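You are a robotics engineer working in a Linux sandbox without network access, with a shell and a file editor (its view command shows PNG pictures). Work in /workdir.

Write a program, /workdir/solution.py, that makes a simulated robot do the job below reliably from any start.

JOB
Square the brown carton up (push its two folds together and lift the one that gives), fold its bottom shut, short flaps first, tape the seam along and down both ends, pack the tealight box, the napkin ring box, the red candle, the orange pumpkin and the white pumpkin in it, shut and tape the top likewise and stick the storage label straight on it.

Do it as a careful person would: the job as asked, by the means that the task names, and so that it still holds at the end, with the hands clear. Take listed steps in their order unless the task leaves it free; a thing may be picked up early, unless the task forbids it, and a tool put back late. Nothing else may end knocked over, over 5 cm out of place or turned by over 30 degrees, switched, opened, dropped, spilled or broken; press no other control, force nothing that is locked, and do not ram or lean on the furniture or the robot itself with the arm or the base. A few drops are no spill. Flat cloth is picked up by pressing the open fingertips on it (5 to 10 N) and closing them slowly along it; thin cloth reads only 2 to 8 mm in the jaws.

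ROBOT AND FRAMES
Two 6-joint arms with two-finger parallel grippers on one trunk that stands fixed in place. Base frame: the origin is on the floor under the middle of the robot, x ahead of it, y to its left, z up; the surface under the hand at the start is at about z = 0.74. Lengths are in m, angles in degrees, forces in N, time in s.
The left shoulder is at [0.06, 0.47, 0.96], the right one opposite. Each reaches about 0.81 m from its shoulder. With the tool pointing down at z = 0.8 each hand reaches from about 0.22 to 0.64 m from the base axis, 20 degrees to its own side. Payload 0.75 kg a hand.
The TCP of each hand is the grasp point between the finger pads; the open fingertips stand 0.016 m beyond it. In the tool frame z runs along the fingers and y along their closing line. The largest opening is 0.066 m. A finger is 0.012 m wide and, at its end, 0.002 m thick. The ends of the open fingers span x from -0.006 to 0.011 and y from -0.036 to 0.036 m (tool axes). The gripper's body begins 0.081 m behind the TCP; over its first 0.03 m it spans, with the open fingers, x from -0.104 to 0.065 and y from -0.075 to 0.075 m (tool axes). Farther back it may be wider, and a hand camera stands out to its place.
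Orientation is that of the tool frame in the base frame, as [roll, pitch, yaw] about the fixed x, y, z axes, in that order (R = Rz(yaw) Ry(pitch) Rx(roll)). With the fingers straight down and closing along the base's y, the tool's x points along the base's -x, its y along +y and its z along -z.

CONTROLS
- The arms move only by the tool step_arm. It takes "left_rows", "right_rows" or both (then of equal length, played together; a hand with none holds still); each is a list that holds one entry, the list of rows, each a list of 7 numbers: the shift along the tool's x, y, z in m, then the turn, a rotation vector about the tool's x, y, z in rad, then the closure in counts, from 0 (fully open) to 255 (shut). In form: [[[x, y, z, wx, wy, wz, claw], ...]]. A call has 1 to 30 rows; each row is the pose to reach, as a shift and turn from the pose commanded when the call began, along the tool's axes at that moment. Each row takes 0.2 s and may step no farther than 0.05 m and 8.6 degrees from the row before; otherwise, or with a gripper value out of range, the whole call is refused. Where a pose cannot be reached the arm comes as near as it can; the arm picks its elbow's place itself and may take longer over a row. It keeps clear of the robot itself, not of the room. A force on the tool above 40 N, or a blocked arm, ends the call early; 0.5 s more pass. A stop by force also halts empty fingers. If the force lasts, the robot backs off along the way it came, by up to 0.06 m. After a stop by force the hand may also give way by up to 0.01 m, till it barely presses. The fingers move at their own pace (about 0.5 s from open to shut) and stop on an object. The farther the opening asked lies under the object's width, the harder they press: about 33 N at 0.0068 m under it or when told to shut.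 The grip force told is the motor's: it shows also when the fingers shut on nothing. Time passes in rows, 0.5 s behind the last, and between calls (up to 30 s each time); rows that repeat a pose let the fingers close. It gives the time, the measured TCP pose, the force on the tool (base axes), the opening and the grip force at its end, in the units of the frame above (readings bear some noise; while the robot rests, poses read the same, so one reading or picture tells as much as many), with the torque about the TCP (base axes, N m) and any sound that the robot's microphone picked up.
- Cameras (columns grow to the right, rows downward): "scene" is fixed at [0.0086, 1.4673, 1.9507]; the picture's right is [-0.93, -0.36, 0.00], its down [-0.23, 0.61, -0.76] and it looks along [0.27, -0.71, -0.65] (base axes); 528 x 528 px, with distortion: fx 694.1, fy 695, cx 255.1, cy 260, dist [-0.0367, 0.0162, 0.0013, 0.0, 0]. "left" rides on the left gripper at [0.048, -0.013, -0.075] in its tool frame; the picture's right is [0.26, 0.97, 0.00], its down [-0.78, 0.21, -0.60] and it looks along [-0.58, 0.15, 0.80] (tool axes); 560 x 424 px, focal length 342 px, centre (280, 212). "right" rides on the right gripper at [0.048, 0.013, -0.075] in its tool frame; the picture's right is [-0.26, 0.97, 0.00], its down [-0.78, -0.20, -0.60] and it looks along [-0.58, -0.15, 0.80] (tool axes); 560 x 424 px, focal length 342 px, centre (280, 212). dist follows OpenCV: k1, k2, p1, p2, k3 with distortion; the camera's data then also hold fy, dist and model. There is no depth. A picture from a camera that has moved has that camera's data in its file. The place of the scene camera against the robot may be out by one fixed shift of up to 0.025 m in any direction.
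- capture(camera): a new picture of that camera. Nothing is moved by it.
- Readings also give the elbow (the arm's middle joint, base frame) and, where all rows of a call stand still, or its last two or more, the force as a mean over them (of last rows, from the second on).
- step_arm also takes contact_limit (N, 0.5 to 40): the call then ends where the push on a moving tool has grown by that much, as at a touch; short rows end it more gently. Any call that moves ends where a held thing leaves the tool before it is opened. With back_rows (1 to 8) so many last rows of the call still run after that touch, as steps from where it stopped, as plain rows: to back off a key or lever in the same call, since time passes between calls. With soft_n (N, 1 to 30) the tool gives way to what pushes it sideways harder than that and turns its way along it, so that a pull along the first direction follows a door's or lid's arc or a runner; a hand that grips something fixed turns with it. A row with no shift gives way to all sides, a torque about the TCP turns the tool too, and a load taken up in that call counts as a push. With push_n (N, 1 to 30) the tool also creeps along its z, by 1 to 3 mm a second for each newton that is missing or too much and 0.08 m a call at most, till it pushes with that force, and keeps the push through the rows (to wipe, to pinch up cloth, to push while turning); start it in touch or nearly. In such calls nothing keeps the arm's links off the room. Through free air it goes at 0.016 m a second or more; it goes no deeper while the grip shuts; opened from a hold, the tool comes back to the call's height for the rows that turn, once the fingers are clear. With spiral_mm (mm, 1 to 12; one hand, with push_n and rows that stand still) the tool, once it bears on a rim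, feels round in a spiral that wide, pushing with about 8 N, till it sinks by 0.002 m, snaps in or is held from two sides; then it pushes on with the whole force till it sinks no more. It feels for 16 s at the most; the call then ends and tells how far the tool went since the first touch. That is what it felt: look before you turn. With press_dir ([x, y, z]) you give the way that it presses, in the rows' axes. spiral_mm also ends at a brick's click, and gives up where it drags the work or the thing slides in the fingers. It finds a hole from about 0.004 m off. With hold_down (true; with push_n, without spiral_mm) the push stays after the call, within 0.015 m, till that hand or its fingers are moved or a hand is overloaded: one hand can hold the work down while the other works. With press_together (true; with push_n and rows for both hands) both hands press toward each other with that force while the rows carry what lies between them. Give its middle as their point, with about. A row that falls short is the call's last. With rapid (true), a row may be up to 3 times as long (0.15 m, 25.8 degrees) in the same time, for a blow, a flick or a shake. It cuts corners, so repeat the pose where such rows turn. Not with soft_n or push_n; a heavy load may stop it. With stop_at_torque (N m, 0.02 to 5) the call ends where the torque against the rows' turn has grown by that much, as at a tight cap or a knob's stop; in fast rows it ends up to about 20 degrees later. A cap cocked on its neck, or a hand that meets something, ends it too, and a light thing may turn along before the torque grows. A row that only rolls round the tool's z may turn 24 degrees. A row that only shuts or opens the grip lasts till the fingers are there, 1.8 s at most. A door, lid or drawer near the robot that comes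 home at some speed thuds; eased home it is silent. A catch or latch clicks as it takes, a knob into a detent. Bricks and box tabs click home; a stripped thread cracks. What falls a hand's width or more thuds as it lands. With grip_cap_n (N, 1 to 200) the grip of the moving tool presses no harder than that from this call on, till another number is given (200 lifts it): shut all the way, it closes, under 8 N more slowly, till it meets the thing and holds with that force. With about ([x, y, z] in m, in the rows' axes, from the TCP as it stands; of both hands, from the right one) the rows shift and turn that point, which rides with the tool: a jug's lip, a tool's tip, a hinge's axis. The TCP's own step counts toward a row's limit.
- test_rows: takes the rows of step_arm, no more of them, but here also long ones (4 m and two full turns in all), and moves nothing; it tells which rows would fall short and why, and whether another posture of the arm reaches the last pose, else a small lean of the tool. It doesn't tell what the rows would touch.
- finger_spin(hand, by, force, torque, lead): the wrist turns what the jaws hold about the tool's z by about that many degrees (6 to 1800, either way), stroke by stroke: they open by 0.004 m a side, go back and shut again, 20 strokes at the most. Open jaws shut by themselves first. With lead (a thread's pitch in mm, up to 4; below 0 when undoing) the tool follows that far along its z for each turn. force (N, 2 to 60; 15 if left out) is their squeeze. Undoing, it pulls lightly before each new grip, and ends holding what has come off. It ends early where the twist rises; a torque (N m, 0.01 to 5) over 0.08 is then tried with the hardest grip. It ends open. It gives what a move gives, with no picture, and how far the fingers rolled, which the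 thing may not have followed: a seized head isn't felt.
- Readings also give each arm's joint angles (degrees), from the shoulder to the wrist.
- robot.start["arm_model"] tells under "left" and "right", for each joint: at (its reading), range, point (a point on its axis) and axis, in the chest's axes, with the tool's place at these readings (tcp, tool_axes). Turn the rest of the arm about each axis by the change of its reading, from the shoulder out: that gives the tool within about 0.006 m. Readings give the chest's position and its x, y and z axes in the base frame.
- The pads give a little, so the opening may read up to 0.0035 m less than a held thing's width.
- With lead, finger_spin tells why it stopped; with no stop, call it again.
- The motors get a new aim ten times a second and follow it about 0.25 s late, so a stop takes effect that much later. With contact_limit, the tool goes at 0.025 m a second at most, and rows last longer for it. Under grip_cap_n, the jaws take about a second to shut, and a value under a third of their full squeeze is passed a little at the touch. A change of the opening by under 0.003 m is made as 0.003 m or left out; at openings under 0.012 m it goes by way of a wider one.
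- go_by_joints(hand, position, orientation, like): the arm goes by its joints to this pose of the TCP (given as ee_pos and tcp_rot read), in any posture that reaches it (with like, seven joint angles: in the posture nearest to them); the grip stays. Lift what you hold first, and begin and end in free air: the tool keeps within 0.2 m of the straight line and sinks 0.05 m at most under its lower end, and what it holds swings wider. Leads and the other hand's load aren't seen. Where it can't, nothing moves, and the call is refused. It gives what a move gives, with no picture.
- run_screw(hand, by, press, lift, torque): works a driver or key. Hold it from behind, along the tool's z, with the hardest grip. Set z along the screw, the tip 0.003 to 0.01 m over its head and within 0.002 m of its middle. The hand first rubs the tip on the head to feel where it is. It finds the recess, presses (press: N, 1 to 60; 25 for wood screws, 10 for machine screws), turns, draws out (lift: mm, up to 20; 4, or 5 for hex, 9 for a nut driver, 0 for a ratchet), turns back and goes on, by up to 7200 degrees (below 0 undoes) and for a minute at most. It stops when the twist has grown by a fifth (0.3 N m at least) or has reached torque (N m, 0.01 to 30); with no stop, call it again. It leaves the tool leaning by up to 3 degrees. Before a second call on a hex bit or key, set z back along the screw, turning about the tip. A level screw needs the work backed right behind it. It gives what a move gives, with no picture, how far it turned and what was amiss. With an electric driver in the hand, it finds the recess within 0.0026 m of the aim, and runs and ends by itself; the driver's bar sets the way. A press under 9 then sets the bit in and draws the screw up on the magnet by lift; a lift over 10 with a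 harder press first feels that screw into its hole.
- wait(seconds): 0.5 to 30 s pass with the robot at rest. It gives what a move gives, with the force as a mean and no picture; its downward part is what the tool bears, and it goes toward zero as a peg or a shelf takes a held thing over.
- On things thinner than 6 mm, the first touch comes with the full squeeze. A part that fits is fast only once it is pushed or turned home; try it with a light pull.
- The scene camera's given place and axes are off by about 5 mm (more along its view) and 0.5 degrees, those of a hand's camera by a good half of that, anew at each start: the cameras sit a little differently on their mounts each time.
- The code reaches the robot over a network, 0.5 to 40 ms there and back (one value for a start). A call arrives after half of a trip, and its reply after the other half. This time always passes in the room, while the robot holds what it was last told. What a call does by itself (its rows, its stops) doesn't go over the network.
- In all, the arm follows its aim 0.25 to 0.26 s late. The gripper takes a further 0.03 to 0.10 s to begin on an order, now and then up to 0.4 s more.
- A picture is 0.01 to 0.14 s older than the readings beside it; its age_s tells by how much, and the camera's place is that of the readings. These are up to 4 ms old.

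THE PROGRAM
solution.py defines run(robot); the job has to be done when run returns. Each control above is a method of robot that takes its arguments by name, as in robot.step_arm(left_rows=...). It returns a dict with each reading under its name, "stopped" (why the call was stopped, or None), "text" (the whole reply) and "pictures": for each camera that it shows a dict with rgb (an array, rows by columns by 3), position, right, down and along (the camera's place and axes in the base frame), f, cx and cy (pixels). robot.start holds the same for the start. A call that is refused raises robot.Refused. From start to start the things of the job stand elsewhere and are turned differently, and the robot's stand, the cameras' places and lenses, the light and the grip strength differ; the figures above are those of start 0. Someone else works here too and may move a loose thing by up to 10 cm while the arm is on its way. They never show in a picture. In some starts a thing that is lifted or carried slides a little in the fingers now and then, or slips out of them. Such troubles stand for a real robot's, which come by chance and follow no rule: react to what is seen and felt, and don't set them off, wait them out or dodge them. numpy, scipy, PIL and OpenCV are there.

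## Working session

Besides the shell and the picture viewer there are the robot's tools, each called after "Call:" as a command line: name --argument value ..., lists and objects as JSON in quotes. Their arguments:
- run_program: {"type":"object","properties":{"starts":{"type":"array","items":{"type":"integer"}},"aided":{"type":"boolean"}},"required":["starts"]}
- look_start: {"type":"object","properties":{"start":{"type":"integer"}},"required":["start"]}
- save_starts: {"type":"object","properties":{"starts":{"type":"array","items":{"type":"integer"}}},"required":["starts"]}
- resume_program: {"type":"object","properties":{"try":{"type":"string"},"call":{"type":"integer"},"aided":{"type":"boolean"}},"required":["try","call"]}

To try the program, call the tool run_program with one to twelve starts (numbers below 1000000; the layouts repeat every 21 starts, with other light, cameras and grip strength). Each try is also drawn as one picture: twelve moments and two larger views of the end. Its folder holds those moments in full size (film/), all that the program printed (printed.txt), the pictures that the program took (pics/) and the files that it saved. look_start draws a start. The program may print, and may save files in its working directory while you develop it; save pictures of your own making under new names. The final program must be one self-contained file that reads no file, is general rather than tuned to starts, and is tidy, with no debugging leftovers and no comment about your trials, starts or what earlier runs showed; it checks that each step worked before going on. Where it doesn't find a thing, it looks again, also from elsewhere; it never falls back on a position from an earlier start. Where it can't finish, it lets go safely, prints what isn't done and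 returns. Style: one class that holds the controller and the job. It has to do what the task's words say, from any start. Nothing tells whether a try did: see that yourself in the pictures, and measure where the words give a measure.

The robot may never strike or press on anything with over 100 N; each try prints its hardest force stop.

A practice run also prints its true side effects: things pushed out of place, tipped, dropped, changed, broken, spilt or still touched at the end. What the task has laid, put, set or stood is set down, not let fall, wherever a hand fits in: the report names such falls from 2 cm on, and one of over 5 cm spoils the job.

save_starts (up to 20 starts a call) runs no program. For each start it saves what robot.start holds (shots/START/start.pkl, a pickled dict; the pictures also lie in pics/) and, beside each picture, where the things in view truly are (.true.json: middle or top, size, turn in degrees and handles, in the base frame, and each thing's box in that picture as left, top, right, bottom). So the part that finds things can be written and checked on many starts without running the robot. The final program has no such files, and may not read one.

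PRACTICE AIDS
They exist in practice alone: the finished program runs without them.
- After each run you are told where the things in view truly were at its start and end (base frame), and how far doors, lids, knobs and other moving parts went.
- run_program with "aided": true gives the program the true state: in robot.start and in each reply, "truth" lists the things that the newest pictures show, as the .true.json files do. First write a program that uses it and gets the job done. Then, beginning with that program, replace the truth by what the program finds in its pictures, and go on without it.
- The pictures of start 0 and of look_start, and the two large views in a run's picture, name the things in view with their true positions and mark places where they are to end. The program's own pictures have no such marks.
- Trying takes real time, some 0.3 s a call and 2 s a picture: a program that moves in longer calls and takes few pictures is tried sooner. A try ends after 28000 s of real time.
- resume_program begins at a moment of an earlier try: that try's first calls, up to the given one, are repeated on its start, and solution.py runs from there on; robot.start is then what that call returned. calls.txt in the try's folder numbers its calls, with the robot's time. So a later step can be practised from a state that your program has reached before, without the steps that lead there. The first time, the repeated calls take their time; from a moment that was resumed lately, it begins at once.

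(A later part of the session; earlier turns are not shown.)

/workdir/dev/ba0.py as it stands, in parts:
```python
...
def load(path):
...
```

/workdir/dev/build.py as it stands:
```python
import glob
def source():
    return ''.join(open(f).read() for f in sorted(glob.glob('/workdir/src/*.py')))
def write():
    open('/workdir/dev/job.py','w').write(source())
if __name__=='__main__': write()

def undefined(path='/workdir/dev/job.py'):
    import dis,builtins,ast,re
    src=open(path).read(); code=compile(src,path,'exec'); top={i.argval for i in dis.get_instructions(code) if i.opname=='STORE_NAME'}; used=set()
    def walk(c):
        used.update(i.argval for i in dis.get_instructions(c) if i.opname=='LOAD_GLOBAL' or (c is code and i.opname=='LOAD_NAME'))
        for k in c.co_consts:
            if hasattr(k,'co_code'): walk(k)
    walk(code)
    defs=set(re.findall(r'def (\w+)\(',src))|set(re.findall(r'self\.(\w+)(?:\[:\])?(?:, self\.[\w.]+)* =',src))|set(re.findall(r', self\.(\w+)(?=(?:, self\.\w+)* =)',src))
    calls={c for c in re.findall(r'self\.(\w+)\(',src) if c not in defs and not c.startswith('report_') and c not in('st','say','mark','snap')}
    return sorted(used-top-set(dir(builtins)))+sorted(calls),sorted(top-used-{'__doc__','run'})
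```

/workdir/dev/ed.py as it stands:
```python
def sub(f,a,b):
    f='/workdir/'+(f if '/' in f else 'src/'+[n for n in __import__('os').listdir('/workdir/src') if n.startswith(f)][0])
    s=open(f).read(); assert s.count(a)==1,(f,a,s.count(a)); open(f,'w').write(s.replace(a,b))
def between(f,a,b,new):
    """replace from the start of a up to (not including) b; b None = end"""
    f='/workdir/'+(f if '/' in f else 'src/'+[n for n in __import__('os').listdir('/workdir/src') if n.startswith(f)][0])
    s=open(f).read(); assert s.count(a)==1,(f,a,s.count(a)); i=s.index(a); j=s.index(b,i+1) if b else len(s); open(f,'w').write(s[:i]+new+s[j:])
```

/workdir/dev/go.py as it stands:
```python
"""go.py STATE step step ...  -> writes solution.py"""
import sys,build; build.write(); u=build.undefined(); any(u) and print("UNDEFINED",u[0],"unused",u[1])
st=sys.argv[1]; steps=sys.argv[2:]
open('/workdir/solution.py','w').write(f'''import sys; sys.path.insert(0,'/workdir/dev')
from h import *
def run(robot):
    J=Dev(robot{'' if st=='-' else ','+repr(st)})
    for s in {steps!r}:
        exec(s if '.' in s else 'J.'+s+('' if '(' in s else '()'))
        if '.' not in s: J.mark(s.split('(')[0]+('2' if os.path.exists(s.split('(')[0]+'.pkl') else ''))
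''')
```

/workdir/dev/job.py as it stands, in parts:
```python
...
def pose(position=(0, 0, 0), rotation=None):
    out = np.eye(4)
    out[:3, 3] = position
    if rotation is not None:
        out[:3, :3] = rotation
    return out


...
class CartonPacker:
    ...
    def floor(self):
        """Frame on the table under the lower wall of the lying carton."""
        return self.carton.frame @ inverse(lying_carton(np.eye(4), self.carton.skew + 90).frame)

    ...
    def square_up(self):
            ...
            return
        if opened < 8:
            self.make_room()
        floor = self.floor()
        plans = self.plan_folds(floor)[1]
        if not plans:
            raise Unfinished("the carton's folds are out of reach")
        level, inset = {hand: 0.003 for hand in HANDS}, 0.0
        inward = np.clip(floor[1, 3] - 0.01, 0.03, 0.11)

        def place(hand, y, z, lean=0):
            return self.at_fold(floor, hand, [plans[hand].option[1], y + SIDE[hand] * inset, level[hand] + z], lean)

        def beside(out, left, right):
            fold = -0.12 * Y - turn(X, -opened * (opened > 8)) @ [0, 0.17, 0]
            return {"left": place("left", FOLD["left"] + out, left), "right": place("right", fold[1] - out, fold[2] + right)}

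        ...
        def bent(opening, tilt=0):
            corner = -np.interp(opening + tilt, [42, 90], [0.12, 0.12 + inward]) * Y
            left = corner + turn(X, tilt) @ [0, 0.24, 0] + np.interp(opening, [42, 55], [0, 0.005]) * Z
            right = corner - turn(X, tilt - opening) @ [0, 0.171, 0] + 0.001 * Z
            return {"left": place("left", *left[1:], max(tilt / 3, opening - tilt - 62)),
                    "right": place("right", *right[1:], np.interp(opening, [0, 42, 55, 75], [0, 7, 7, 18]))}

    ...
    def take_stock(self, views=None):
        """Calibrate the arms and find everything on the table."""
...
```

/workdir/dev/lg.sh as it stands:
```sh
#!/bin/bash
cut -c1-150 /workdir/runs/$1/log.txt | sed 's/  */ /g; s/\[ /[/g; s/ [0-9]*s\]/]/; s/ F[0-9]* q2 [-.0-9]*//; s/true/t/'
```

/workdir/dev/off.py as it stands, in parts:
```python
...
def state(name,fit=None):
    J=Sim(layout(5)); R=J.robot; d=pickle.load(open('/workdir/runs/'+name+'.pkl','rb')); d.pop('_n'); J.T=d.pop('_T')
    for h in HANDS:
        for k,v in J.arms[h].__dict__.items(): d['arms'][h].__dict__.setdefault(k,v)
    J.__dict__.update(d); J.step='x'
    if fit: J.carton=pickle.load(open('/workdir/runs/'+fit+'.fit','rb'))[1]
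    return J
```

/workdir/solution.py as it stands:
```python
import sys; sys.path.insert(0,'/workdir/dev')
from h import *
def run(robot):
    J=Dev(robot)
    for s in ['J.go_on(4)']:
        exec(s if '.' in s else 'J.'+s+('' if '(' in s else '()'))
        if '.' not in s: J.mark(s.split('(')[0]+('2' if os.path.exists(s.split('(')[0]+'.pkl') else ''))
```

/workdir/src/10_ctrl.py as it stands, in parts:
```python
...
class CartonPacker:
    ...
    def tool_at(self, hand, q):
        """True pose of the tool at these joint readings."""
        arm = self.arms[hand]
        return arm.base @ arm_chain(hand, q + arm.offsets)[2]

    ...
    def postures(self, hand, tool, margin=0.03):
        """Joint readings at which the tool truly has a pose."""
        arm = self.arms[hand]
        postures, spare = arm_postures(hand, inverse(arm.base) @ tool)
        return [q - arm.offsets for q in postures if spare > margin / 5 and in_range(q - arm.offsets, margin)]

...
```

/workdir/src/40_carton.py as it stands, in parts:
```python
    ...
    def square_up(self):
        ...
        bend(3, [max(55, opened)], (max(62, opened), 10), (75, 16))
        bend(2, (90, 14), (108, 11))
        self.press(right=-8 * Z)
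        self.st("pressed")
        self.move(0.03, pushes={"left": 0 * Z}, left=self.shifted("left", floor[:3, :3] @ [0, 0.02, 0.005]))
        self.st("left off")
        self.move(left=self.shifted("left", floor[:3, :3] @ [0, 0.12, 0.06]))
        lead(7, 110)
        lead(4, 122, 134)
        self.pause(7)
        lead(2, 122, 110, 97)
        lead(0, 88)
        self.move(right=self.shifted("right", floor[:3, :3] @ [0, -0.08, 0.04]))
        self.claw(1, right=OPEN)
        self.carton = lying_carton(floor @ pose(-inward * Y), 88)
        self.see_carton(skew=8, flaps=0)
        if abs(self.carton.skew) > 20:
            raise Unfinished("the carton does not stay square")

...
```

```bash
cd /workdir/dev && sed -n 60,80p sim.py; STEPS='clear_way;square_up;stand_up' timeout 550 python sim.py 5 0 2 4 7 8 9 13 16 18 20
```

```text
        except Unfinished as e: res=f'FAIL {J.step}: {e}'; res+=' @'+' '.join(f'{f.name}:{f.lineno}' for f in traceback.extract_tb(e.__traceback__)[2:5])
    return (out.getvalue() if '-v' in sys.argv else '')+f'{n} {res} t={J.robot.t:.0f} calls={J.robot.n} cpu={time.time()-t:.0f} {J.worst}'
if __name__=='__main__':
    from multiprocessing import Pool
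    for r in Pool(2).imap(one,[int(a) for a in sys.argv[1:] if a[0]!='-'] or [int(r.split('start')[1]) for r in RUNS]): print(r)
5 ok t=91 calls=53 cpu=3 {'ft': '38,-6,35'}
0 FAIL square_up: the right hand cannot reach [0.442 0.088 0.91 ] @square_up:1375 lead:1343 move:584 t=34 calls=25 cpu=1 {}
2 ok t=93 calls=53 cpu=3 {'ft': '43,-8,32'}
4 ok t=79 calls=45 cpu=1 {'ft': '36,-6,35'}
7 ok t=92 calls=53 cpu=3 {'ft': '38,-6,35'}
8 ok t=92 calls=53 cpu=4 {'slide': -1, 'ft': '36,-6,35'}
9 ok t=78 calls=44 cpu=1 {'ft': '38,-6,35'}
13 ok t=79 calls=44 cpu=2 {'ft': '36,-6,35'}
16 ok t=98 calls=52 cpu=6 {'ft': '34,2,43'}
18 ok t=79 calls=44 cpu=2 {'ft': '36,-6,35'}
20 ok t=77 calls=44 cpu=3 {'ft': '38,-6,35'}
```

```bash
cd /workdir/dev && python - <<'E'
from ed import *
sub('40','inward = np.clip(floor[1, 3] - 0.01, 0.03, 0.11)','inward = np.clip(floor[1, 3] + 0.01, 0.03, 0.17)')
sub('40','[42, 90], [0.12, 0.12 + inward]','[42, 104], [0.12, 0.12 + inward]')
E
python go.py - 'J.go_on(4)'; STEPS='clear_way;square_up;stand_up' timeout 550 python sim.py 5 0 2 4 7 8 9 13 16 18 20; python - <<'E'
import json,glob
for n in range(21):
    T={}
    for f in glob.glob(f'/workdir/shots/{n}/**/*.true.json',recursive=True):
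        d=json.load(open(f)); d=d if isinstance(d,list) else d.get('things',d)
        for t in d: T[t['name']]=t
    c=T.get('brown carton'); print(n,c and (c['centre'],c['yaw']),end='; ')
E
```

```text
5 ok t=91 calls=53 cpu=3 {'ft': '38,-6,35'}
0 ok t=79 calls=44 cpu=2 {'ft': '39,-5,37'}
2 ok t=93 calls=53 cpu=3 {'ft': '43,-8,32'}
4 ok t=76 calls=44 cpu=2 {'ft': '36,-6,35'}
7 ok t=92 calls=53 cpu=3 {'ft': '38,-6,35'}
8 ok t=92 calls=53 cpu=4 {'slide': -1, 'ft': '36,-6,35'}
9 ok t=78 calls=44 cpu=1 {'ft': '38,-6,35'}
13 ok t=77 calls=44 cpu=3 {'ft': '36,-6,35'}
16 ok t=99 calls=52 cpu=7 {'ft': '34,2,43'}
18 ok t=79 calls=44 cpu=2 {'ft': '36,-6,35'}
20 ok t=74 calls=44 cpu=9 {'ft': '38,-6,35'}
0 ([0.428, 0.234, 0.742], -93.0); 1 ([0.45, 0.085, 0.742], -90.0); 2 ([0.5, -0.015, 0.742], -90.0); 3 ([0.466, -0.001, 0.742], -89.0); 4 ([0.326, 0.064, 0.742], -86.0); 5 ([0.45, -0.015, 0.742], -90.0); 6 ([0.419, 0.028, 0.742], -88.0); 7 ([0.5, -0.038, 0.742], -82.0); 8 ([0.499, -0.054, 0.742], -92.0); 9 ([0.483, 0.013, 0.742], -107.0); 10 ([0.403, 0.0, 0.742], -77.0); 11 ([0.408, 0.002, 0.742], -84.0); 12 ([0.382, -0.047, 0.742], -89.0); 13 ([0.391, 0.14, 0.742], -94.0); 14 ([0.402, 0.058, 0.742], -82.0); 15 ([0.45, 0.085, 0.742], -90.0); 16 None; 17 ([0.414, 0.062, 0.742], -96.0); 18 ([0.398, -0.046, 0.742], -104.0); 19 ([0.424, 0.069, 0.742], -87.0); 20 None; 
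```

```bash
cd /workdir/dev && python go.py - 'import job; job.TRIES=1' 'J.go_on(3)'
```

```text
(no output)
```

Call:
run_program --starts '[0,7,8]' --aided true

```text
start 0: the program ran to its end; ended at 131 s after 95 calls; force stops 0; side effects: none; picture: runs/091_start0/film.png
truly, at the start (base frame, m): brown carton middle [0.428, 0.234, 0.742], turned -93.0 degrees; tealight box middle [0.667, 0.209, 0.758], turned 122.0 degrees; brown carton inside top [0.378, 0.236, 0.828], turned -93.0 degrees; napkin ring box middle [0.525, 0.462, 0.76], turned 131.0 degrees; red candle middle [0.642, 0.418, 0.761], turned 70.0 degrees; orange pumpkin middle [0.35, 0.408, 0.762], turned -89.0 degrees; white pumpkin middle [0.342, 0.518, 0.762], turned -148.0 degrees; storage label middle [0.709, -0.255, 0.815], turned -104.0 degrees; brown carton back bottom flap middle [0.321, 0.069, 0.752], turned to 0.0 degrees (shut 90.0, open 0.0); brown carton back wall middle [0.42, 0.064, 0.752], turned to 178.0 degrees (shut 90.0, open 0.0); brown carton front bottom flap middle [0.329, 0.239, 0.742], turned to 0.0 degrees (shut 90.0, open 0.0); brown carton back top flap middle [0.519, 0.06, 0.752], turned to 0.0 degrees (shut 90.0, open 0.0); brown carton left bottom flap middle [0.335, 0.273, 0.749], turned to 0.0 degrees (shut 90.0, open 0.0); brown carton left wall middle [0.429, 0.269, 0.749], turned to 2.0 degrees (shut 90.0, open 0.0); brown carton front top flap middle [0.526, 0.229, 0.742], turned to 0.0 degrees (shut 90.0, open 0.0); brown carton left top flap middle [0.524, 0.265, 0.749], turned to 0.0 degrees (shut 90.0, open 0.0)
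truly, at the end (base frame, m): brown carton middle [0.42, 0.055, 0.742], turned -93.0 degrees; tealight box middle [0.667, 0.209, 0.758], turned 122.0 degrees; napkin ring box middle [0.525, 0.462, 0.76], turned 131.0 degrees; red candle middle [0.642, 0.418, 0.761], turned 70.0 degrees; orange pumpkin middle [0.35, 0.408, 0.762], turned -89.0 degrees; white pumpkin middle [0.342, 0.518, 0.762], turned -148.0 degrees; storage label middle [0.709, -0.255, 0.815], turned -104.0 degrees; brown carton back wall middle [0.42, 0.061, 0.915], turned to 88.1 degrees (shut 90.0, open 0.0); brown carton left wall middle [0.426, 0.18, 0.829], turned to 91.9 degrees (shut 90.0, open 0.0); brown carton back bottom flap middle [0.322, 0.066, 0.915], turned to 0.2 degrees (shut 90.0, open 0.0); brown carton right wall middle [0.414, -0.063, 0.829], turned to 91.9 degrees (shut 90.0, open 0.0); brown carton left bottom flap middle [0.331, 0.185, 0.829], turned to -0.0 degrees (shut 90.0, open 0.0); brown carton right bottom flap middle [0.32, -0.059, 0.829], turned to -0.0 degrees (shut 90.0, open 0.0); brown carton back top flap middle [0.519, 0.056, 0.915], turned to 0.2 degrees (shut 90.0, open 0.0); brown carton left top flap middle [0.521, 0.175, 0.829], turned to -0.0 degrees (shut 90.0, open 0.0); brown carton right top flap middle [0.509, -0.068, 0.829], turned to -0.0 degrees (shut 90.0, open 0.0)
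truly, parts that move: brown carton back bottom flap turns from 90 (shut) to 0 (open) degrees: 0 at the start, 0 to 0.2 on the way, 0.2 at the end; brown carton back wall turns from 90 (shut) to 0 (open) degrees: 178 at the start, 45 to 178 on the way, 88.1 at the end; brown carton front bottom flap turns from 90 (shut) to 0 (open) degrees: 0 at the start, 0 to 0.2 on the way, 0.2 at the end; brown carton back top flap turns from 90 (shut) to 0 (open) degrees: 0 at the start, 0 to 0.2 on the way, 0.2 at the end; brown carton left bottom flap turns from 90 (shut) to 0 (open) degrees: 0 at the start, 0 to 0 on the way, -0 at the end; brown carton left wall turns from 90 (shut) to 0 (open) degrees: 2 at the start, 2 to 135 on the way, 91.9 at the end; brown carton front top flap turns from 90 (shut) to 0 (open) degrees: 0 at the start, 0 to 0.1 on the way, 0 at the end; brown carton left top flap turns from 90 (shut) to 0 (open) degrees: 0 at the start, 0 to 0 on the way, -0 at the end
The carton is packed, taped and labelled.

start 7: the program ran to its end; ended at 150 s after 107 calls; force stops 0; side effects: none; picture: runs/091_start7/film.png
truly, at the start (base frame, m): brown carton middle [0.5, -0.038, 0.742], turned -82.0 degrees; tealight box middle [0.554, 0.301, 0.758], turned -136.0 degrees; brown carton inside top [0.451, -0.045, 0.828], turned -82.0 degrees; napkin ring box middle [0.495, 0.424, 0.76], turned 149.0 degrees; red candle middle [0.499, 0.146, 0.761], turned 87.0 degrees; orange pumpkin middle [0.358, 0.21, 0.762], turned -171.0 degrees; white pumpkin middle [0.374, 0.292, 0.762], turned -177.0 degrees; storage label middle [0.689, -0.444, 0.815], turned -126.0 degrees; brown carton front bottom flap middle [0.402, -0.053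, 0.742], turned to 0.0 degrees (shut 90.0, open 0.0); brown carton left bottom flap middle [0.401, -0.017, 0.749], turned to 0.0 degrees (shut 90.0, open 0.0); brown carton left wall middle [0.495, -0.003, 0.749], turned to 2.0 degrees (shut 90.0, open 0.0); brown carton back bottom flap middle [0.427, -0.221, 0.752], turned to 0.0 degrees (shut 90.0, open 0.0); brown carton left top flap middle [0.589, 0.01, 0.749], turned to 0.0 degrees (shut 90.0, open 0.0); brown carton back wall middle [0.525, -0.206, 0.752], turned to 178.0 degrees (shut 90.0, open 0.0); brown carton front top flap middle [0.598, -0.024, 0.742], turned to 0.0 degrees (shut 90.0, open 0.0)
truly, at the end (base frame, m): brown carton middle [0.54, -0.088, 0.742], turned -80.0 degrees; tealight box middle [0.554, 0.301, 0.758], turned -136.0 degrees; napkin ring box middle [0.495, 0.424, 0.76], turned 149.0 degrees; red candle middle [0.499, 0.146, 0.761], turned 87.0 degrees; orange pumpkin middle [0.358, 0.21, 0.762], turned -171.0 degrees; white pumpkin middle [0.374, 0.292, 0.762], turned -177.0 degrees; storage label middle [0.689, -0.444, 0.815], turned -126.0 degrees; brown carton back bottom flap middle [0.442, -0.099, 0.915], turned to 0.2 degrees (shut 90.0, open 0.0); brown carton back wall middle [0.539, -0.082, 0.915], turned to 88.0 degrees (shut 90.0, open 0.0); brown carton right bottom flap middle [0.467, -0.222, 0.829], turned to 0.0 degrees (shut 90.0, open 0.0); brown carton left wall middle [0.519, 0.035, 0.829], turned to 92.0 degrees (shut 90.0, open 0.0); brown carton back top flap middle [0.637, -0.065, 0.915], turned to 0.2 degrees (shut 90.0, open 0.0); brown carton left top flap middle [0.612, 0.051, 0.829], turned to -0.0 degrees (shut 90.0, open 0.0); brown carton right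 wall middle [0.561, -0.205, 0.829], turned to 92.0 degrees (shut 90.0, open 0.0); brown carton left bottom flap middle [0.425, 0.018, 0.829], turned to -0.0 degrees (shut 90.0, open 0.0); brown carton right top flap middle [0.654, -0.189, 0.829], turned to -0.0 degrees (shut 90.0, open 0.0)
truly, parts that move: brown carton front bottom flap turns from 90 (shut) to 0 (open) degrees: 0 at the start, 0 to 0 on the way, 0 at the end; brown carton left bottom flap turns from 90 (shut) to 0 (open) degrees: 0 at the start, 0 to 0 on the way, -0 at the end; brown carton left wall turns from 90 (shut) to 0 (open) degrees: 2 at the start, 2 to 135 on the way, 92 at the end; brown carton back bottom flap turns from 90 (shut) to 0 (open) degrees: 0 at the start, 0 to 0.2 on the way, 0.2 at the end; brown carton left top flap turns from 90 (shut) to 0 (open) degrees: 0 at the start, 0 to 0 on the way, -0 at the end; brown carton back wall turns from 90 (shut) to 0 (open) degrees: 178 at the start, 45 to 178 on the way, 88 at the end; brown carton front top flap turns from 90 (shut) to 0 (open) degrees: 0 at the start, 0 to 0 on the way, 0 at the end; brown carton back top flap turns from 90 (shut) to 0 (open) degrees: 0 at the start, 0 to 0.2 on the way, 0.2 at the end
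The carton is packed, taped and labelled.

start 8: the program ran to its end; ended at 191 s after 118 calls; force stops 0; side effects: none; picture: runs/091_start8/film.png
truly, at the start (base frame, m): brown carton middle [0.499, -0.054, 0.742], turned -92.0 degrees; tealight box middle [0.321, 0.159, 0.758], turned -178.0 degrees; brown carton inside top [0.449, -0.052, 0.828], turned -92.0 degrees; napkin ring box middle [0.411, 0.26, 0.76], turned -88.0 degrees; red candle middle [0.46, 0.365, 0.761], turned -110.0 degrees; orange pumpkin middle [0.515, 0.259, 0.762], turned 2.0 degrees; white pumpkin middle [0.437, 0.158, 0.762], turned -142.0 degrees; storage label middle [0.682, -0.48, 0.815], turned -76.0 degrees; brown carton front bottom flap middle [0.4, -0.05, 0.742], turned to 0.0 degrees (shut 90.0, open 0.0); brown carton left bottom flap middle [0.405, -0.015, 0.749], turned to 0.0 degrees (shut 90.0, open 0.0); brown carton back bottom flap middle [0.394, -0.22, 0.752], turned to 0.0 degrees (shut 90.0, open 0.0); brown carton right bottom flap middle [0.397, -0.255, 0.745], turned to -0.0 degrees (shut 90.0, open 0.0); brown carton left wall middle [0.5, -0.019, 0.749], turned to 2.0 degrees (shut 90.0, open 0.0); brown carton back wall middle [0.493, -0.224, 0.752], turned to 178.0 degrees (shut 90.0, open 0.0); brown carton left top flap middle [0.595, -0.022, 0.749], turned to 0.0 degrees (shut 90.0, open 0.0); brown carton front top flap middle [0.597, -0.057, 0.742], turned to 0.0 degrees (shut 90.0, open 0.0)
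truly, at the end (base frame, m): brown carton middle [0.529, -0.061, 0.742], turned -89.0 degrees; tealight box middle [0.321, 0.159, 0.758], turned -178.0 degrees; napkin ring box middle [0.411, 0.26, 0.76], turned -88.0 degrees; red candle middle [0.46, 0.365, 0.761], turned -110.0 degrees; orange pumpkin middle [0.515, 0.259, 0.762], turned 2.0 degrees; storage label middle [0.682, -0.48, 0.815], turned -76.0 degrees; brown carton back bottom flap middle [0.431, -0.056, 0.915], turned to 0.2 degrees (shut 90.0, open 0.0); brown carton back wall middle [0.529, -0.055, 0.915], turned to 88.0 degrees (shut 90.0, open 0.0); brown carton right bottom flap middle [0.436, -0.181, 0.829], turned to 0.0 degrees (shut 90.0, open 0.0); brown carton left bottom flap middle [0.433, 0.063, 0.829], turned to -0.0 degrees (shut 90.0, open 0.0); brown carton right wall middle [0.531, -0.18, 0.829], turned to 92.0 degrees (shut 90.0, open 0.0); brown carton left wall middle [0.528, 0.064, 0.829], turned to 92.0 degrees (shut 90.0, open 0.0); brown carton back top flap middle [0.628, -0.054, 0.915], turned to 0.2 degrees (shut 90.0, open 0.0); brown carton right top flap middle [0.625, -0.179, 0.829], turned to -0.0 degrees (shut 90.0, open 0.0); brown carton front bottom flap middle [0.431, -0.062, 0.742], turned to 0.1 degrees (shut 90.0, open 0.0); brown carton left top flap middle [0.623, 0.064, 0.829], turned to -0.0 degrees (shut 90.0, open 0.0)
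truly, parts that move: brown carton front bottom flap turns from 90 (shut) to 0 (open) degrees: 0 at the start, 0 to 0.1 on the way, 0.1 at the end; brown carton left bottom flap turns from 90 (shut) to 0 (open) degrees: 0 at the start, 0 to 0 on the way, -0 at the end; brown carton back bottom flap turns from 90 (shut) to 0 (open) degrees: 0 at the start, 0 to 0.2 on the way, 0.2 at the end; brown carton right bottom flap turns from 90 (shut) to 0 (open) degrees: -0 at the start, -0 to -0 on the way, 0 at the end; brown carton left wall turns from 90 (shut) to 0 (open) degrees: 2 at the start, 2 to 135 on the way, 92 at the end; brown carton back wall turns from 90 (shut) to 0 (open) degrees: 178 at the start, 45 to 178 on the way, 88 at the end; brown carton left top flap turns from 90 (shut) to 0 (open) degrees: 0 at the start, 0 to 0 on the way, -0 at the end; brown carton front top flap turns from 90 (shut) to 0 (open) degrees: 0 at the start, 0 to 0 on the way, 0 at the end
The carton is packed, taped and labelled.
```

```bash
cd /workdir; for s in 0 7 8; do echo == $s; dev/lg.sh 091_start$s | sed -n '/level/,$p' | grep -v MARK; done
```

```text
== 0
[65] level {'left': np.float64(0.008270009248327215), 'right': np.float64(0.004861653643597363)}
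[65] felt lw=2.0 C(428 234 746 y-93 t2) |l e1,1,5 F-4.0,1.5,0 w65.9 |r e1,0,7 F-1.9,-2.2,5 w23.7
[68] pinch 0.9 lw=2.0 C(427 237 742 y-92 t0) |l e0,-1,0 F-1.1,4.2,3 w65.9 |r e1,0,2 F0.8,-3.0,-1 w24.6
[69] pinch 0.9 lw=2.0 C(427 237 742 y-92 t0) |l e0,0,0 F-1.5,4.6,3 w65.9 |r e1,0,2 F1.1,-2.8,-4 w25.0
[70] bend -0 lw=2.0 C(427 237 748 y-92 t2) |l e0,0,0 F-1.2,4.5,4 w65.9 |r e0,0,-2 F0.8,-2.5,-13 w25.0
[71] bend 1 lw=7.1 C(427 237 744 y-92 t0) |l e0,0,0 F-1.0,8.6,4 w65.9 |r e-1,1,-2 F0.9,-6.1,-9 w25.4
[72] bend 1 lw=8.7 C(427 237 742 y-92 t0) |l e0,0,0 F-0.9,12.2,4 w65.9 |r e-1,1,-2 F0.8,-7.3,-9 w25.8
[73] bend 2 lw=12.8 C(428 236 742 y-92 t0) |l e0,0,0 F-1.0,12.2,4 w65.9 |r e1,1,-2 F2.7,-5.1,-22 w26.2
[74] bend 2 lw=21.5 C(428 236 742 y-92 t0) |l e0,0,0 F-0.8,9.5,5 w65.9 |r e2,2,3 F2.6,-5.4,-17 w25.8
[75] bend 3 lw=32.9 C(428 235 742 y-92 t0) |l e0,0,0 F-0.6,6.3,4 w65.9 |r e2,4,6 F2.5,-2.5,-13 w25.0
[76] bend 3 lw=44.5 C(428 235 743 y-92 t0) |l e0,-1,0 F-0.4,4.2,2 w65.5 |r e1,3,4 F0.9,-2.5,-5 w24.6
[77] bend 5 lw=78.8 C(418 96 778 y-92 t18) |l e-2,-1,-1 F0.6,2.5,-1 w65.9 |r e-3,5,2 F-0.3,-1.4,-8 w24.1
[78] bend 6 lw=112.5 C(417 59 768 y-91 t12) |l e-4,-3,-1 F-1.0,1.6,-2 w65.9 |r e-5,4,1 F1.7,1.1,2 w24.1
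[79] pressed lw=112.0 C(417 59 768 y-91 t12) |l e-4,-4,-1 F-0.1,0.8,-1 w65.9 |r e-2,1,-1 F-0.1,0.2,7 w23.5
[80] left off lw=103.4 C(418 49 742 y-92 t0) |l e0,0,0 F1.1,-1.0,0 w65.9 |r e-2,0,-3 F0.3,0.6,5 w23.5
[82] lead 110 lw=116.5 C(418 49 742 y-92 t0) |l e1,0,0 F1.2,-0.6,-0 w65.9 |r e-2,-1,-3 F-0.5,-0.7,11 w23.3
[83] lead 134 lw=135.0 C(424 62 742 y-93 t0) |l e1,0,0 F1.2,-0.6,-0 w65.9 |r e3,-4,3 F-0.5,-1.6,6 w23.7
[85] lead 97 lw=107.5 C(420 55 742 y-93 t0) |l e1,0,1 F1.2,-0.6,-0 w65.9 |r e-1,-1,-2 F-0.7,-0.5,-2 w23.9
[86] lead 88 lw=106.6 C(420 55 742 y-93 t0) |l e1,0,1 F1.2,-0.6,-0 w65.9 |r e1,0,0 F-0.7,-0.7,1 w23.9
[94] carton q0.53 err [8. -2. -1.] y-0.1 skew 1.8 [0. 0. 0. 0.]
[94] rw=91.9 C(420 55 742 y-93 t0)
== 7
[77] level {'left': np.float64(0.007821782006193767), 'right': np.float64(0.0027507805500508464)}
[77] felt rw=2.0 C(528 -51 746 y-79 t2) |l e0,0,5 F-2.8,2.8,5 w66.0 |r e1,0,7 F-2.5,-0.7,9 w24.8
[80] pinch 1.8 rw=2.0 C(530 -48 744 y-80 t1) |l e0,-1,0 F0.9,2.4,-4 w66.0 |r e-1,3,1 F-0.1,-3.8,-4 w25.3
[81] pinch 1.8 rw=2.0 C(529 -49 744 y-80 t1) |l e1,0,0 F1.2,2.4,-1 w66.0 |r e-1,0,0 F0.0,-4.1,-8 w25.5
[82] bend 0 rw=2.0 C(529 -48 749 y-79 t3) |l e1,0,0 F0.6,3.0,2 w65.8 |r e0,0,0 F0.5,-3.5,-19 w25.5
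[83] bend 1 rw=2.0 C(529 -48 749 y-79 t3) |l e1,0,0 F-0.1,6.9,2 w65.8 |r e0,1,1 F0.7,-6.0,-17 w25.8
[84] bend 1 rw=2.4 C(529 -48 749 y-79 t3) |l e1,0,0 F0.1,7.7,-1 w65.8 |r e0,1,2 F0.6,-6.1,-17 w26.0
[85] bend -0 rw=7.9 C(529 -49 747 y-79 t2) |l e1,0,0 F-0.2,8.0,-0 w65.8 |r e0,0,0 F0.3,-6.1,-22 w26.0
[86] bend -2 rw=12.3 C(529 -49 750 y-79 t3) |l e1,-1,0 F0.1,7.5,1 w66.0 |r e1,-2,2 F-0.4,-6.8,-23 w26.0
[87] bend 3 rw=32.4 C(530 -49 742 y-79 t0) |l e1,-1,0 F0.6,4.5,0 w66.0 |r e0,4,5 F0.4,-5.4,-16 w25.6
[88] bend 3 rw=45.0 C(530 -50 743 y-79 t0) |l e1,-1,0 F0.2,3.3,1 w66.0 |r e-1,5,5 F1.5,-3.0,-8 w25.0
[89] bend 8 rw=79.9 C(533 -77 777 y-79 t17) |l e0,0,-3 F1.7,0.9,-5 w66.0 |r e-3,9,5 F0.2,-1.4,-6 w24.8
[90] bend 8 rw=113.7 C(533 -85 767 y-78 t12) |l e-4,-2,-2 F-0.6,1.3,-4 w66.0 |r e-5,9,0 F-0.3,-1.0,0 w24.6
[91] pressed rw=113.9 C(533 -85 767 y-78 t12) |l e-4,-3,-1 F0.2,0.4,-3 w66.0 |r e-3,7,-2 F-1.1,0.4,8 w23.6
[92] left off rw=106.0 C(538 -96 742 y-80 t0) |l e0,0,-1 F0.0,-0.2,-2 w66.0 |r e-3,6,-5 F-0.8,0.4,8 w23.8
[94] lead 110 rw=118.4 C(538 -96 742 y-80 t0) |l e0,1,-2 F2.1,-1.4,1 w66.0 |r e-2,3,-5 F-1.2,-0.4,6 w23.8
[95] lead 134 rw=135.0 C(540 -88 742 y-80 t0) |l e0,1,-2 F1.4,-0.9,1 w66.0 |r e8,-9,5 F-0.8,-2.3,4 w24.1
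[97] lead 97 rw=103.6 C(539 -88 742 y-80 t0) |l e0,1,-2 F1.4,-0.8,1 w66.0 |r e-3,4,2 F-0.5,0.6,0 w24.1
[98] lead 88 rw=95.7 C(540 -88 742 y-80 t0) |l e0,1,-2 F1.4,-0.8,1 w66.0 |r e0,3,4 F-1.1,-0.1,-1 w24.3
[106] carton q0.58 err [-0. -4. -1.] y-0.1 skew 2.2 [0. 0. 0. 0.]
[106] rw=92.0 C(540 -88 742 y-80 t0)
== 8
[82] level {'left': np.float64(0.0006180684498902078), 'right': np.float64(-2.3057856098018803e-05)}
[82] felt rw=2.0 C(529 -20 746 y-90 t2) |l e3,0,6 F-1.3,1.3,3 w65.9 |r e2,1,8 F-0.7,-0.4,4 w23.8
[85] pinch 6.7 rw=2.0 C(527 -21 744 y-90 t1) |l e-2,-5,0 F0.4,3.1,1 w65.9 |r e-1,8,0 F0.8,-2.6,-4 w24.8
[86] pinch 7.1 rw=2.0 C(526 -22 744 y-89 t1) |l e1,0,0 F1.0,3.6,7 w65.9 |r e0,1,0 F1.0,-3.7,-6 w25.3
[87] bend 0 rw=2.0 C(527 -22 748 y-89 t3) |l e1,0,0 F0.5,3.9,1 w65.7 |r e0,1,0 F2.2,-3.0,-16 w25.2
[88] bend 1 rw=4.2 C(527 -22 747 y-89 t2) |l e1,0,0 F0.6,6.7,0 w65.7 |r e0,2,0 F2.3,-6.4,-15 w25.8
[89] bend 2 rw=8.7 C(526 -22 743 y-89 t0) |l e1,0,0 F1.1,6.4,-2 w65.7 |r e0,2,0 F2.1,-6.4,-15 w25.8
[90] bend 2 rw=13.1 C(527 -22 742 y-89 t0) |l e1,0,0 F1.1,6.4,-2 w65.7 |r e0,3,0 F2.1,-6.2,-23 w25.8
[91] bend 3 rw=21.2 C(527 -22 742 y-89 t0) |l e1,0,0 F0.8,6.6,-1 w65.7 |r e1,4,3 F1.7,-6.4,-22 w25.8
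[92] bend 3 rw=32.0 C(527 -23 742 y-89 t0) |l e1,0,0 F1.2,5.3,-2 w65.7 |r e0,4,4 F2.5,-4.6,-15 w25.3
[93] bend 3 rw=44.7 C(527 -24 743 y-88 t0) |l e1,0,0 F1.4,3.1,-4 w65.5 |r e-1,5,5 F1.9,-2.8,-8 w24.6
[94] bend 6 rw=79.2 C(527 -51 777 y-89 t17) |l e1,0,-3 F2.1,1.4,-6 w65.9 |r e-2,8,4 F0.0,-1.6,-7 w24.1
[95] bend 10 rw=114.3 C(525 -63 769 y-87 t11) |l e-5,-5,-2 F-0.1,1.0,-3 w65.9 |r e-6,9,2 F1.5,0.4,-4 w23.9
[96] pressed rw=114.5 C(525 -63 767 y-87 t12) |l e-5,-5,-2 F-0.2,1.1,-1 w65.9 |r e-6,6,-3 F0.5,1.3,5 w23.0
[97] left off rw=106.3 C(528 -75 742 y-88 t0) |l e2,1,1 F1.6,-1.2,1 w65.9 |r e-5,4,-6 F0.7,1.1,3 w23.0
[99] lead 110 rw=119.4 C(528 -75 742 y-88 t0) |l e2,1,0 F0.2,0.2,-0 w65.9 |r e-5,2,-7 F0.9,1.0,5 w23.2
[100] lead 134 rw=135.0 C(530 -62 742 y-89 t0) |l e2,1,0 F0.2,0.2,-0 w65.9 |r e5,-8,3 F-1.4,-2.7,7 w23.4
[102] lead 97 rw=102.5 C(530 -61 742 y-89 t0) |l e2,1,0 F0.2,0.1,-0 w65.9 |r e-2,3,1 F-0.3,0.2,3 w23.2
[103] lead 88 rw=94.8 C(530 -61 742 y-89 t0) |l e2,1,0 F0.2,0.2,-0 w65.9 |r e-1,3,4 F-0.7,0.0,-1 w23.5
[111] carton q0.40 err [-5. 51. 3.] y-0.5 skew -24.9 [0. 0. 0. 0.]
[111] rw=92.0 C(529 -61 742 y-89 t0)
[117] carton q0.49 err [-6. 1. 2.] y1.2 skew 0.5 [0. 0. 0. 0.]
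[117] rw=92.0 C(529 -61 742 y-89 t0)
```

```bash
cd /workdir/dev && sed -i 's/lead(4, 122, 134)/lead(4, 120, 129)/; s/lead(2, 122, 110, 97)/lead(2, 120, 110, 97)/' ../src/40_carton.py; python build.py; ./lg.sh 091_start8 | sed -n '1,/level/p'; ./lg.sh 090_start8 | sed -n '1,/STEP clear/p'; cat ../src/20_calib.py
```

```text
[0] STEP take_stock
[38] calibration 941 676 0.3546
[38] carton q0.53 skew -88.0 [0. 0. 0. 0.]
[38] C(499 -54 742 y-92 t0)
[38] see tape gun m1.69 q0.65 [-10. 3. 4.] y0
[38] see label m0.33 q0.45 [-3. 9. 5.] y0
[38] see tealight box m0.84 q0.69 [-2. -1. -0.] y-1
[38] see napkin ring box m0.86 q0.56 [-1. -3. -1.] y-0
[38] see red candle m0.95 q0.70 [0. -2. -1.] y20
[38] see orange pumpkin m0.83 q0.42 [-8. 1. -0.] y-2
[38] see white pumpkin m0.60 q0.38 [-2. -3. -3.] y-38
[39] MARK take_stock
[39] STEP clear_way
[40] MARK clear_way
[40] STEP square_up
[46] carton q0.53 skew -87.3 [0. 0. 0. 0.]
[46] lw=2.0 C(499 -54 742 y-92 t0)
[46] plan left slide ['left', 25] 36
[47] plan right slide ['right', 25] -4
[59] carton q0.55 skew -88.0 [0. 0. 0. 0.]
[59] lw=2.0 C(529 -20 742 y-90 t0)
[64] check ('left', 'right') q0.53 [2. 2. -6.]
[82] level {'left': np.float64(0.0006180684498902078), 'right': np.float64(-2.3057856098018803e-05)}
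[0] STEP take_stock
[38] calibration 911 681 0.3059
[38] carton q0.61 skew -88.0 [0. 0. 0. 0.]
[38] C(499 -54 742 y-92 t0)
[38] see tape gun m1.72 q0.65 [-9. -3. 1.] y0
[38] see label m0.31 q0.40 [-4. 1. 3.] y-0
[38] see tealight box m0.85 q0.71 [-1. 1. -1.] y-1
[38] see napkin ring box m0.86 q0.61 [-0. -0. -0.] y-0
[38] see red candle m0.95 q0.80 [0. -0. -1.] y20
[38] see orange pumpkin m0.83 q0.58 [-3. -1. -4.] y-2
[38] see white pumpkin m0.60 q0.42 [-2. 0. -2.] y-38
[39] MARK take_stock
[39] STEP clear_way
    # ---------------------------------------------------------------- cameras and calibration

    def look(self, hand):
        """A picture from a hand's camera, with the camera's true pose."""
        shot = self.robot.capture(camera=hand)["pictures"][hand]
        arm = self.arms[hand]
        told = pose(shot["position"], aim(shot["along"], shot["down"])) @ inverse(camera_mount(hand))
        q = nearest_posture(hand, told, arm.read)[0]
        view = SimpleNamespace(hand=hand, q=q if np.abs(q - arm.read).max() < 0.03 else arm.read,
                               rgb=np.asarray(shot["rgb"], np.uint8), f=shot["f"], tints=None,
                               centre=np.array([shot["cx"], shot["cy"]]) - 0.5)
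        view.frame = self.tool_at(hand, view.q) @ arm.mount
        view.clear = self.past_arms(view, self.tool_at(hand, view.q), arm.width, self.arm_solids(OTHER[hand])[:9])
        return view

    @staticmethod
    def past_arms(view, tool, width, solids):
        """The part of a hand's picture that its own fingers and some solids leave free."""
        fingers = finger_points(width)
        bodies = [apply(tool, fingers[side * fingers[:, 1] >= 0]) for side in (-1, 1)]
        bodies += [apply(frame, block_points(-half, half, 0.05)) for frame, half in solids]
        covered = np.zeros(view.rgb.shape[:2], np.uint8)
        for pixels, depth in [project(view, points) for points in bodies]:
            if (depth > 0.012).any():
                cv2.fillConvexPoly(covered, cv2.convexHull(pixels[depth > 0.012].astype(np.int32)), 1)
        return cv2.dilate(covered, np.ones((19, 19))) == 0

    def spots(self, view):
        """Rays to the distinct spots of a view and their looks, both as pictured and as if seen from above."""
        sift = cv2.SIFT_create(700, contrastThreshold=0.01, enable_precise_upscale=True)
        above, places = self.top_view([view], pose([0.55, 0.0, TABLE + 0.03]), (0.4, 0.65), 0.001)
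        rays, looks = [], []
        for picture, clear in ((np.log(view.rgb + 6.0), view.clear), (above, above[..., 0] > 1)):
            grey = np.clip(130 + 70 * (picture.mean(-1) - picture[clear].mean()), 0, 255).astype(np.uint8)
            keys, marks = sift.detectAndCompute(grey, cv2.erode(clear.astype(np.uint8), np.ones((13, 13))))
            if keys:
                pixels = np.array([key.pt for key in keys])
                if picture is above:
                    pixels = project(view, places[0, 0] + 0.001 * pixels @ [X, Y])[0]
                rays.append(sight(view, pixels))
                looks.append(np.sqrt(marks / marks.sum(1, keepdims=True)))
        return np.vstack(rays), np.vstack(looks)

    @staticmethod
    def tie_points(views, spots, slack):
        """Pairs of rays to the same spot from two views: (first view, second view, first ray, second ray)."""
        ties = []
        for i, j in itertools.combinations(range(len(views)), 2):
            base = views[j].frame[:3, 3] - views[i].frame[:3, 3]
            a, b = spots[i][0] @ views[i].frame[:3, :3].T, spots[j][0] @ views[j].frame[:3, :3].T
            cosine = a @ b.T
            depth = ((a @ base)[:, None] - cosine * (b @ base)) / (1.000001 - cosine ** 2)
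            height = views[i].frame[2, 3] + depth * a[:, 2:] - TABLE
            possible = (np.abs(np.cross(unit(base), a) @ b.T) < slack) & (np.abs(height - 0.11) < 0.13 + slack)
            unlike = np.where(possible, np.sqrt(np.maximum(2 - 2 * spots[i][1] @ spots[j][1].T, 0)), 1)
            best = unlike.argmin(1)
            rival = np.where(b[best] @ b.T < 0.9999, unlike, 1).min(1)
            sure = (unlike.min(1) < np.minimum(0.75 * rival, 0.33)) & (unlike.argmin(0)[best] == np.arange(len(best)))
            ties += [(i, j, spots[i][0][k], spots[j][0][best[k]]) for k in np.flatnonzero(sure)]
        return [np.array(column) for column in zip(*ties)]

    def set_calibration(self, values):
        for hand, v in zip(HANDS, values.reshape(2, -1)):
            arm = self.arms[hand]
            arm.offsets = v[:6]
            arm.mount = pose(v[6:9]) @ camera_mount(hand) @ small_motion(np.zeros(3), v[9:12])
            arm.base = pose(SHOULDER[hand]) @ small_motion(v[12:15], [v[15], v[16], 0]) @ pose(-SHOULDER[hand])

    def calibrate(self, views):
        """Fit joint offsets and camera mounts so that all views agree on the spots that they share."""
        spots = [self.spots(view) for view in views]
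        spread = np.tile(np.r_[np.radians([0.7, 0.4, 0.4, 3, 3, 3]), [0.002] * 3, np.radians([0.25] * 3),
                               [0.003] * 3, np.radians([0.2] * 2)], 2)

        def frames_at(x):
            self.set_calibration(x * spread)
            for view in views:
                view.frame = self.tool_at(view.hand, view.q) @ self.arms[view.hand].mount
            return np.array([view.frame for view in views])

        def misses(x):
            frames = frames_at(x)
            a = np.einsum("nij,nj->ni", frames[first, :3, :3], ray_a)
            b = np.einsum("nij,nj->ni", frames[second, :3, :3], ray_b)
            base = unit(frames[second, :3, 3] - frames[first, :3, 3])
            scale = np.sqrt(2 - (a * base).sum(1) ** 2 - (b * base).sum(1) ** 2)
            return (np.cross(a, b) * base).sum(1) / scale * views[0].f

        x = np.zeros(len(spread))
        for slack, widths in ((0.17, np.geomspace(30, 1, 14)), (0.015, np.geomspace(2, 0.6, 6))):
            frames_at(x)
            first, second, ray_a, ray_b = self.tie_points(views, spots, slack)
            for width in widths:
                x, self.cov = robust_step(misses, x, width)
        miss = misses(x)
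        self.say("calibration", len(miss), (np.abs(miss) < 1).sum(), np.median(np.abs(miss))); self.cal = x, spread
        return (np.abs(miss) < 1).mean() > 0.5

    def survey(self):
        """Look over the table with both hands, in postures that bring out the errors of all joints."""
        views = []
        for hand in HANDS:
            self.jump(hand, np.radians(SURVEY[0]))
        for postures in zip(SURVEY, SURVEY[:1] + SURVEY[:0:-1]):
            self.swing(**{hand: [np.radians(q)] for hand, q in zip(HANDS, postures)})
            self.pause(0.5)
            views += [self.look(hand) for hand in HANDS]
        if not self.calibrate(views):
            raise Unfinished("the arms could not be calibrated")
        return views
```

```bash
cd /workdir/dev && cat off.py views.py | head -60; cat > /tmp/c.py <<'E'
import sys; sys.path.insert(0,'/workdir/dev')
from off import *
import glob
P={'left':[[.5,.11,.75],[.38,.05,.9],[.45,.4,.76]],'right':[[.5,-.3,.75],[.38,-.1,.9],[.68,-.4,.82]]}
for s in (8,7,0,1,4,5,6):
    rs=[r.split('/')[-2] for r in sorted(glob.glob(f'/workdir/runs/0[89]*_start{s}/take_stock.pkl'))]
    ref=None
    for r in rs:
        J=state(r+'/take_stock')
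        if ref is None: ref={h:[J.postures(h,pose(p,aim([.5,0,-1],Y)))[0] for p in P[h]] for h in HANDS}
        print(r,*[((J.tool_at(h,q)[:3,3]-p)*1e3).round().astype(int) for h in HANDS for q,p in zip(ref[h],P[h])],[l.split('calibration')[1].strip() for l in open(f'/workdir/runs/{r}/log.txt') if 'calibration' in l])
E
python /tmp/c.py 2>&1 | grep -v resumed
```

```text
"""offline copy of a checkpoint, on the kinematic fake robot"""
import sys; sys.path.insert(0,'/workdir/dev')
from sim import *
def state(name,fit=None):
    J=Sim(layout(5)); R=J.robot; d=pickle.load(open('/workdir/runs/'+name+'.pkl','rb')); d.pop('_n'); J.T=d.pop('_T')
    for h in HANDS:
        for k,v in J.arms[h].__dict__.items(): d['arms'][h].__dict__.setdefault(k,v)
    J.__dict__.update(d); J.step='x'
    if fit: J.carton=pickle.load(open('/workdir/runs/'+fit+'.fit','rb'))[1]
    return J
import sys,glob; sys.path.insert(0,'/workdir/dev')
import build; build.write()
from h import *
class Nob:
    Refused=Exception
    def __init__(s): s.start=pickle.load(open('/workdir/shots/5/start.pkl','rb'))
class Off(CartonPacker):
    def __init__(s): super().__init__(Nob())
    def say(s,*a): print(*a)
def load(run,n=18): return [pickle.load(open(f,'rb')) for f in sorted(glob.glob(f'/workdir/runs/{run}/v/*.pkl'))[:n]]
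def truth(V):
    T={}
    for v in V: T.update(v.truth)
    return T
RUNS=['005_start5']+['038_start%d'%n for n in (0,2,4,7,8,9,13,16,18,20)]
def show(p): return (255*(np.clip(np.exp(p)-6,0,255)/255)**.7).astype(np.uint8)[...,::-1]
def cal(run):
    J=Off(); J.arms,V=pickle.load(open(f'/workdir/dev/cal/{run[4:]}.pkl','rb'))
    for v in V: v.tints=None
    J.balance_colours(V); return J,V,truth(V)

def yaw(F): return np.degrees(np.arctan2(F[1,0],F[0,0]))
def true_frame(T,k):
    if k==GUN: g=T['red tape gun']; return pose(g['handles'][0],turn(Z,g['yaw']))
    if k==LABEL: g=T['storage label']; return pose(g['centre'],turn(Z,g['yaw']+90))
    if k=='flat': g=T['brown carton']; return pose([*g['centre'][:2],TABLE],turn(Z,g['yaw']+90))
    return pose([*T[k]['centre'][:2],TABLE+REST_HEIGHT[k]],turn(Z,T[k]['yaw']))
PAL=dict(wood=(90,120,150),other=(40,40,40),green=(0,200,0),blue=(255,80,0),red=(0,0,255),orange=(0,170,255),white=(255,255,255))
def crop(J,v,k,F,n=220):
    P=[project(v,apply(F,p))[0] for _,p in SHAPES[k]]; A=np.vstack(P); c=(A.max(0)+A.min(0))/2; s=n/(1.35*np.ptp(A,axis=0).max())
    M=np.array([[s,0,n/2-s*c[0]],[0,s,n/2-s*c[1]]]); out=[]
    for im in (show(np.log(v.rgb+6.)),(sum(J.tint(v,c)[...,None]*p for c,p in PAL.items())*v.clear[...,None]).astype(np.uint8)):
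        im=cv2.warpAffine(np.ascontiguousarray(im),M,(n,n),flags=cv2.INTER_CUBIC)
        for p in P: cv2.polylines(im,[cv2.convexHull(((p@M[:,:2].T+M[:,2])*16).astype(np.int32))],True,(255,255,0),1,cv2.LINE_AA,4)
        out.append(im)
    return np.vstack(out)
086_start8 [0 0 0] [0 0 0] [0 0 0] [0 0 0] [0 0 0] [0 0 0] ['902 643 0.3209']
087_start8 [3 3 3] [3 3 3] [0 3 3] [ 3 -6 -1] [ 5 -5 -1] [ 1 -9 -1] ['878 648 0.3196']
090_start8 [1 4 3] [2 4 3] [0 4 2] [ 2 -7 -2] [ 4 -6 -2] [ 1 -9 -2] ['911 681 0.3059']
091_start8 [1 1 3] [1 1 3] [0 1 2] [ 2 -1  0] [ 2 -1  1] [ 1 -2  1] ['941 676 0.3546']
090_start7 [0 0 0] [0 0 0] [0 0 0] [0 0 0] [0 0 0] [0 0 0] ['1234 939 0.2312']
091_start7 [-1 -1  0] [-1 -1  0] [ 0 -1  0] [0 0 0] [0 0 0] [0 0 0] ['1218 931 0.2378']
086_start0 [0 0 0] [0 0 0] [0 0 0] [0 0 0] [0 0 0] [0 0 0] ['1508 1139 0.2837']
091_start0 [1 1 1] [1 1 1] [0 1 1] [0 0 0] [0 0 0] [ 0 -1  1] ['1490 1161 0.2759']
086_start1 [0 0 0] [0 0 0] [0 0 0] [0 0 0] [0 0 0] [0 0 0] ['1284 966 0.2499']
087_start1 [-1  1  0] [-1  1  0] [-1  1  0] [ 0 -1  0] [ 0 -1  0] [ 0 -1  0] ['1281 976 0.2833']
090_start1 [0 1 0] [0 1 0] [0 1 0] [ 0 -1  1] [ 0 -1  1] [ 0 -1  2] ['1248 963 0.2473']
086_start4 [0 0 0] [0 0 0] [0 0 0] [0 0 0] [0 0 0] [0 0 0] ['960 671 0.3386']
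087_start4 [ 0  1 -1] [ 0  1 -1] [0 1 0] [0 0 0] [0 0 0] [0 0 0] ['904 634 0.3431']
090_start4 [1 0 1] [1 0 1] [0 0 1] [1 1 1] [0 1 1] [1 1 1] ['913 636 0.3572']
087_start5 [0 0 0] [0 0 0] [0 0 0] [0 0 0] [0 0 0] [0 0 0] ['1382 1053 0.248']
090_start5 [1 1 0] [0 0 0] [1 1 0] [0 0 0] [0 0 0] [0 0 0] ['1374 1061 0.253']
087_start6 [0 0 0] [0 0 0] [0 0 0] [0 0 0] [0 0 0] [0 0 0] ['1422 1096 0.2295']
090_start6 [0 0 1] [0 1 0] [-1  0  0] [0 0 0] [0 0 0] [0 0 0] ['1521 1190 0.2164']
```

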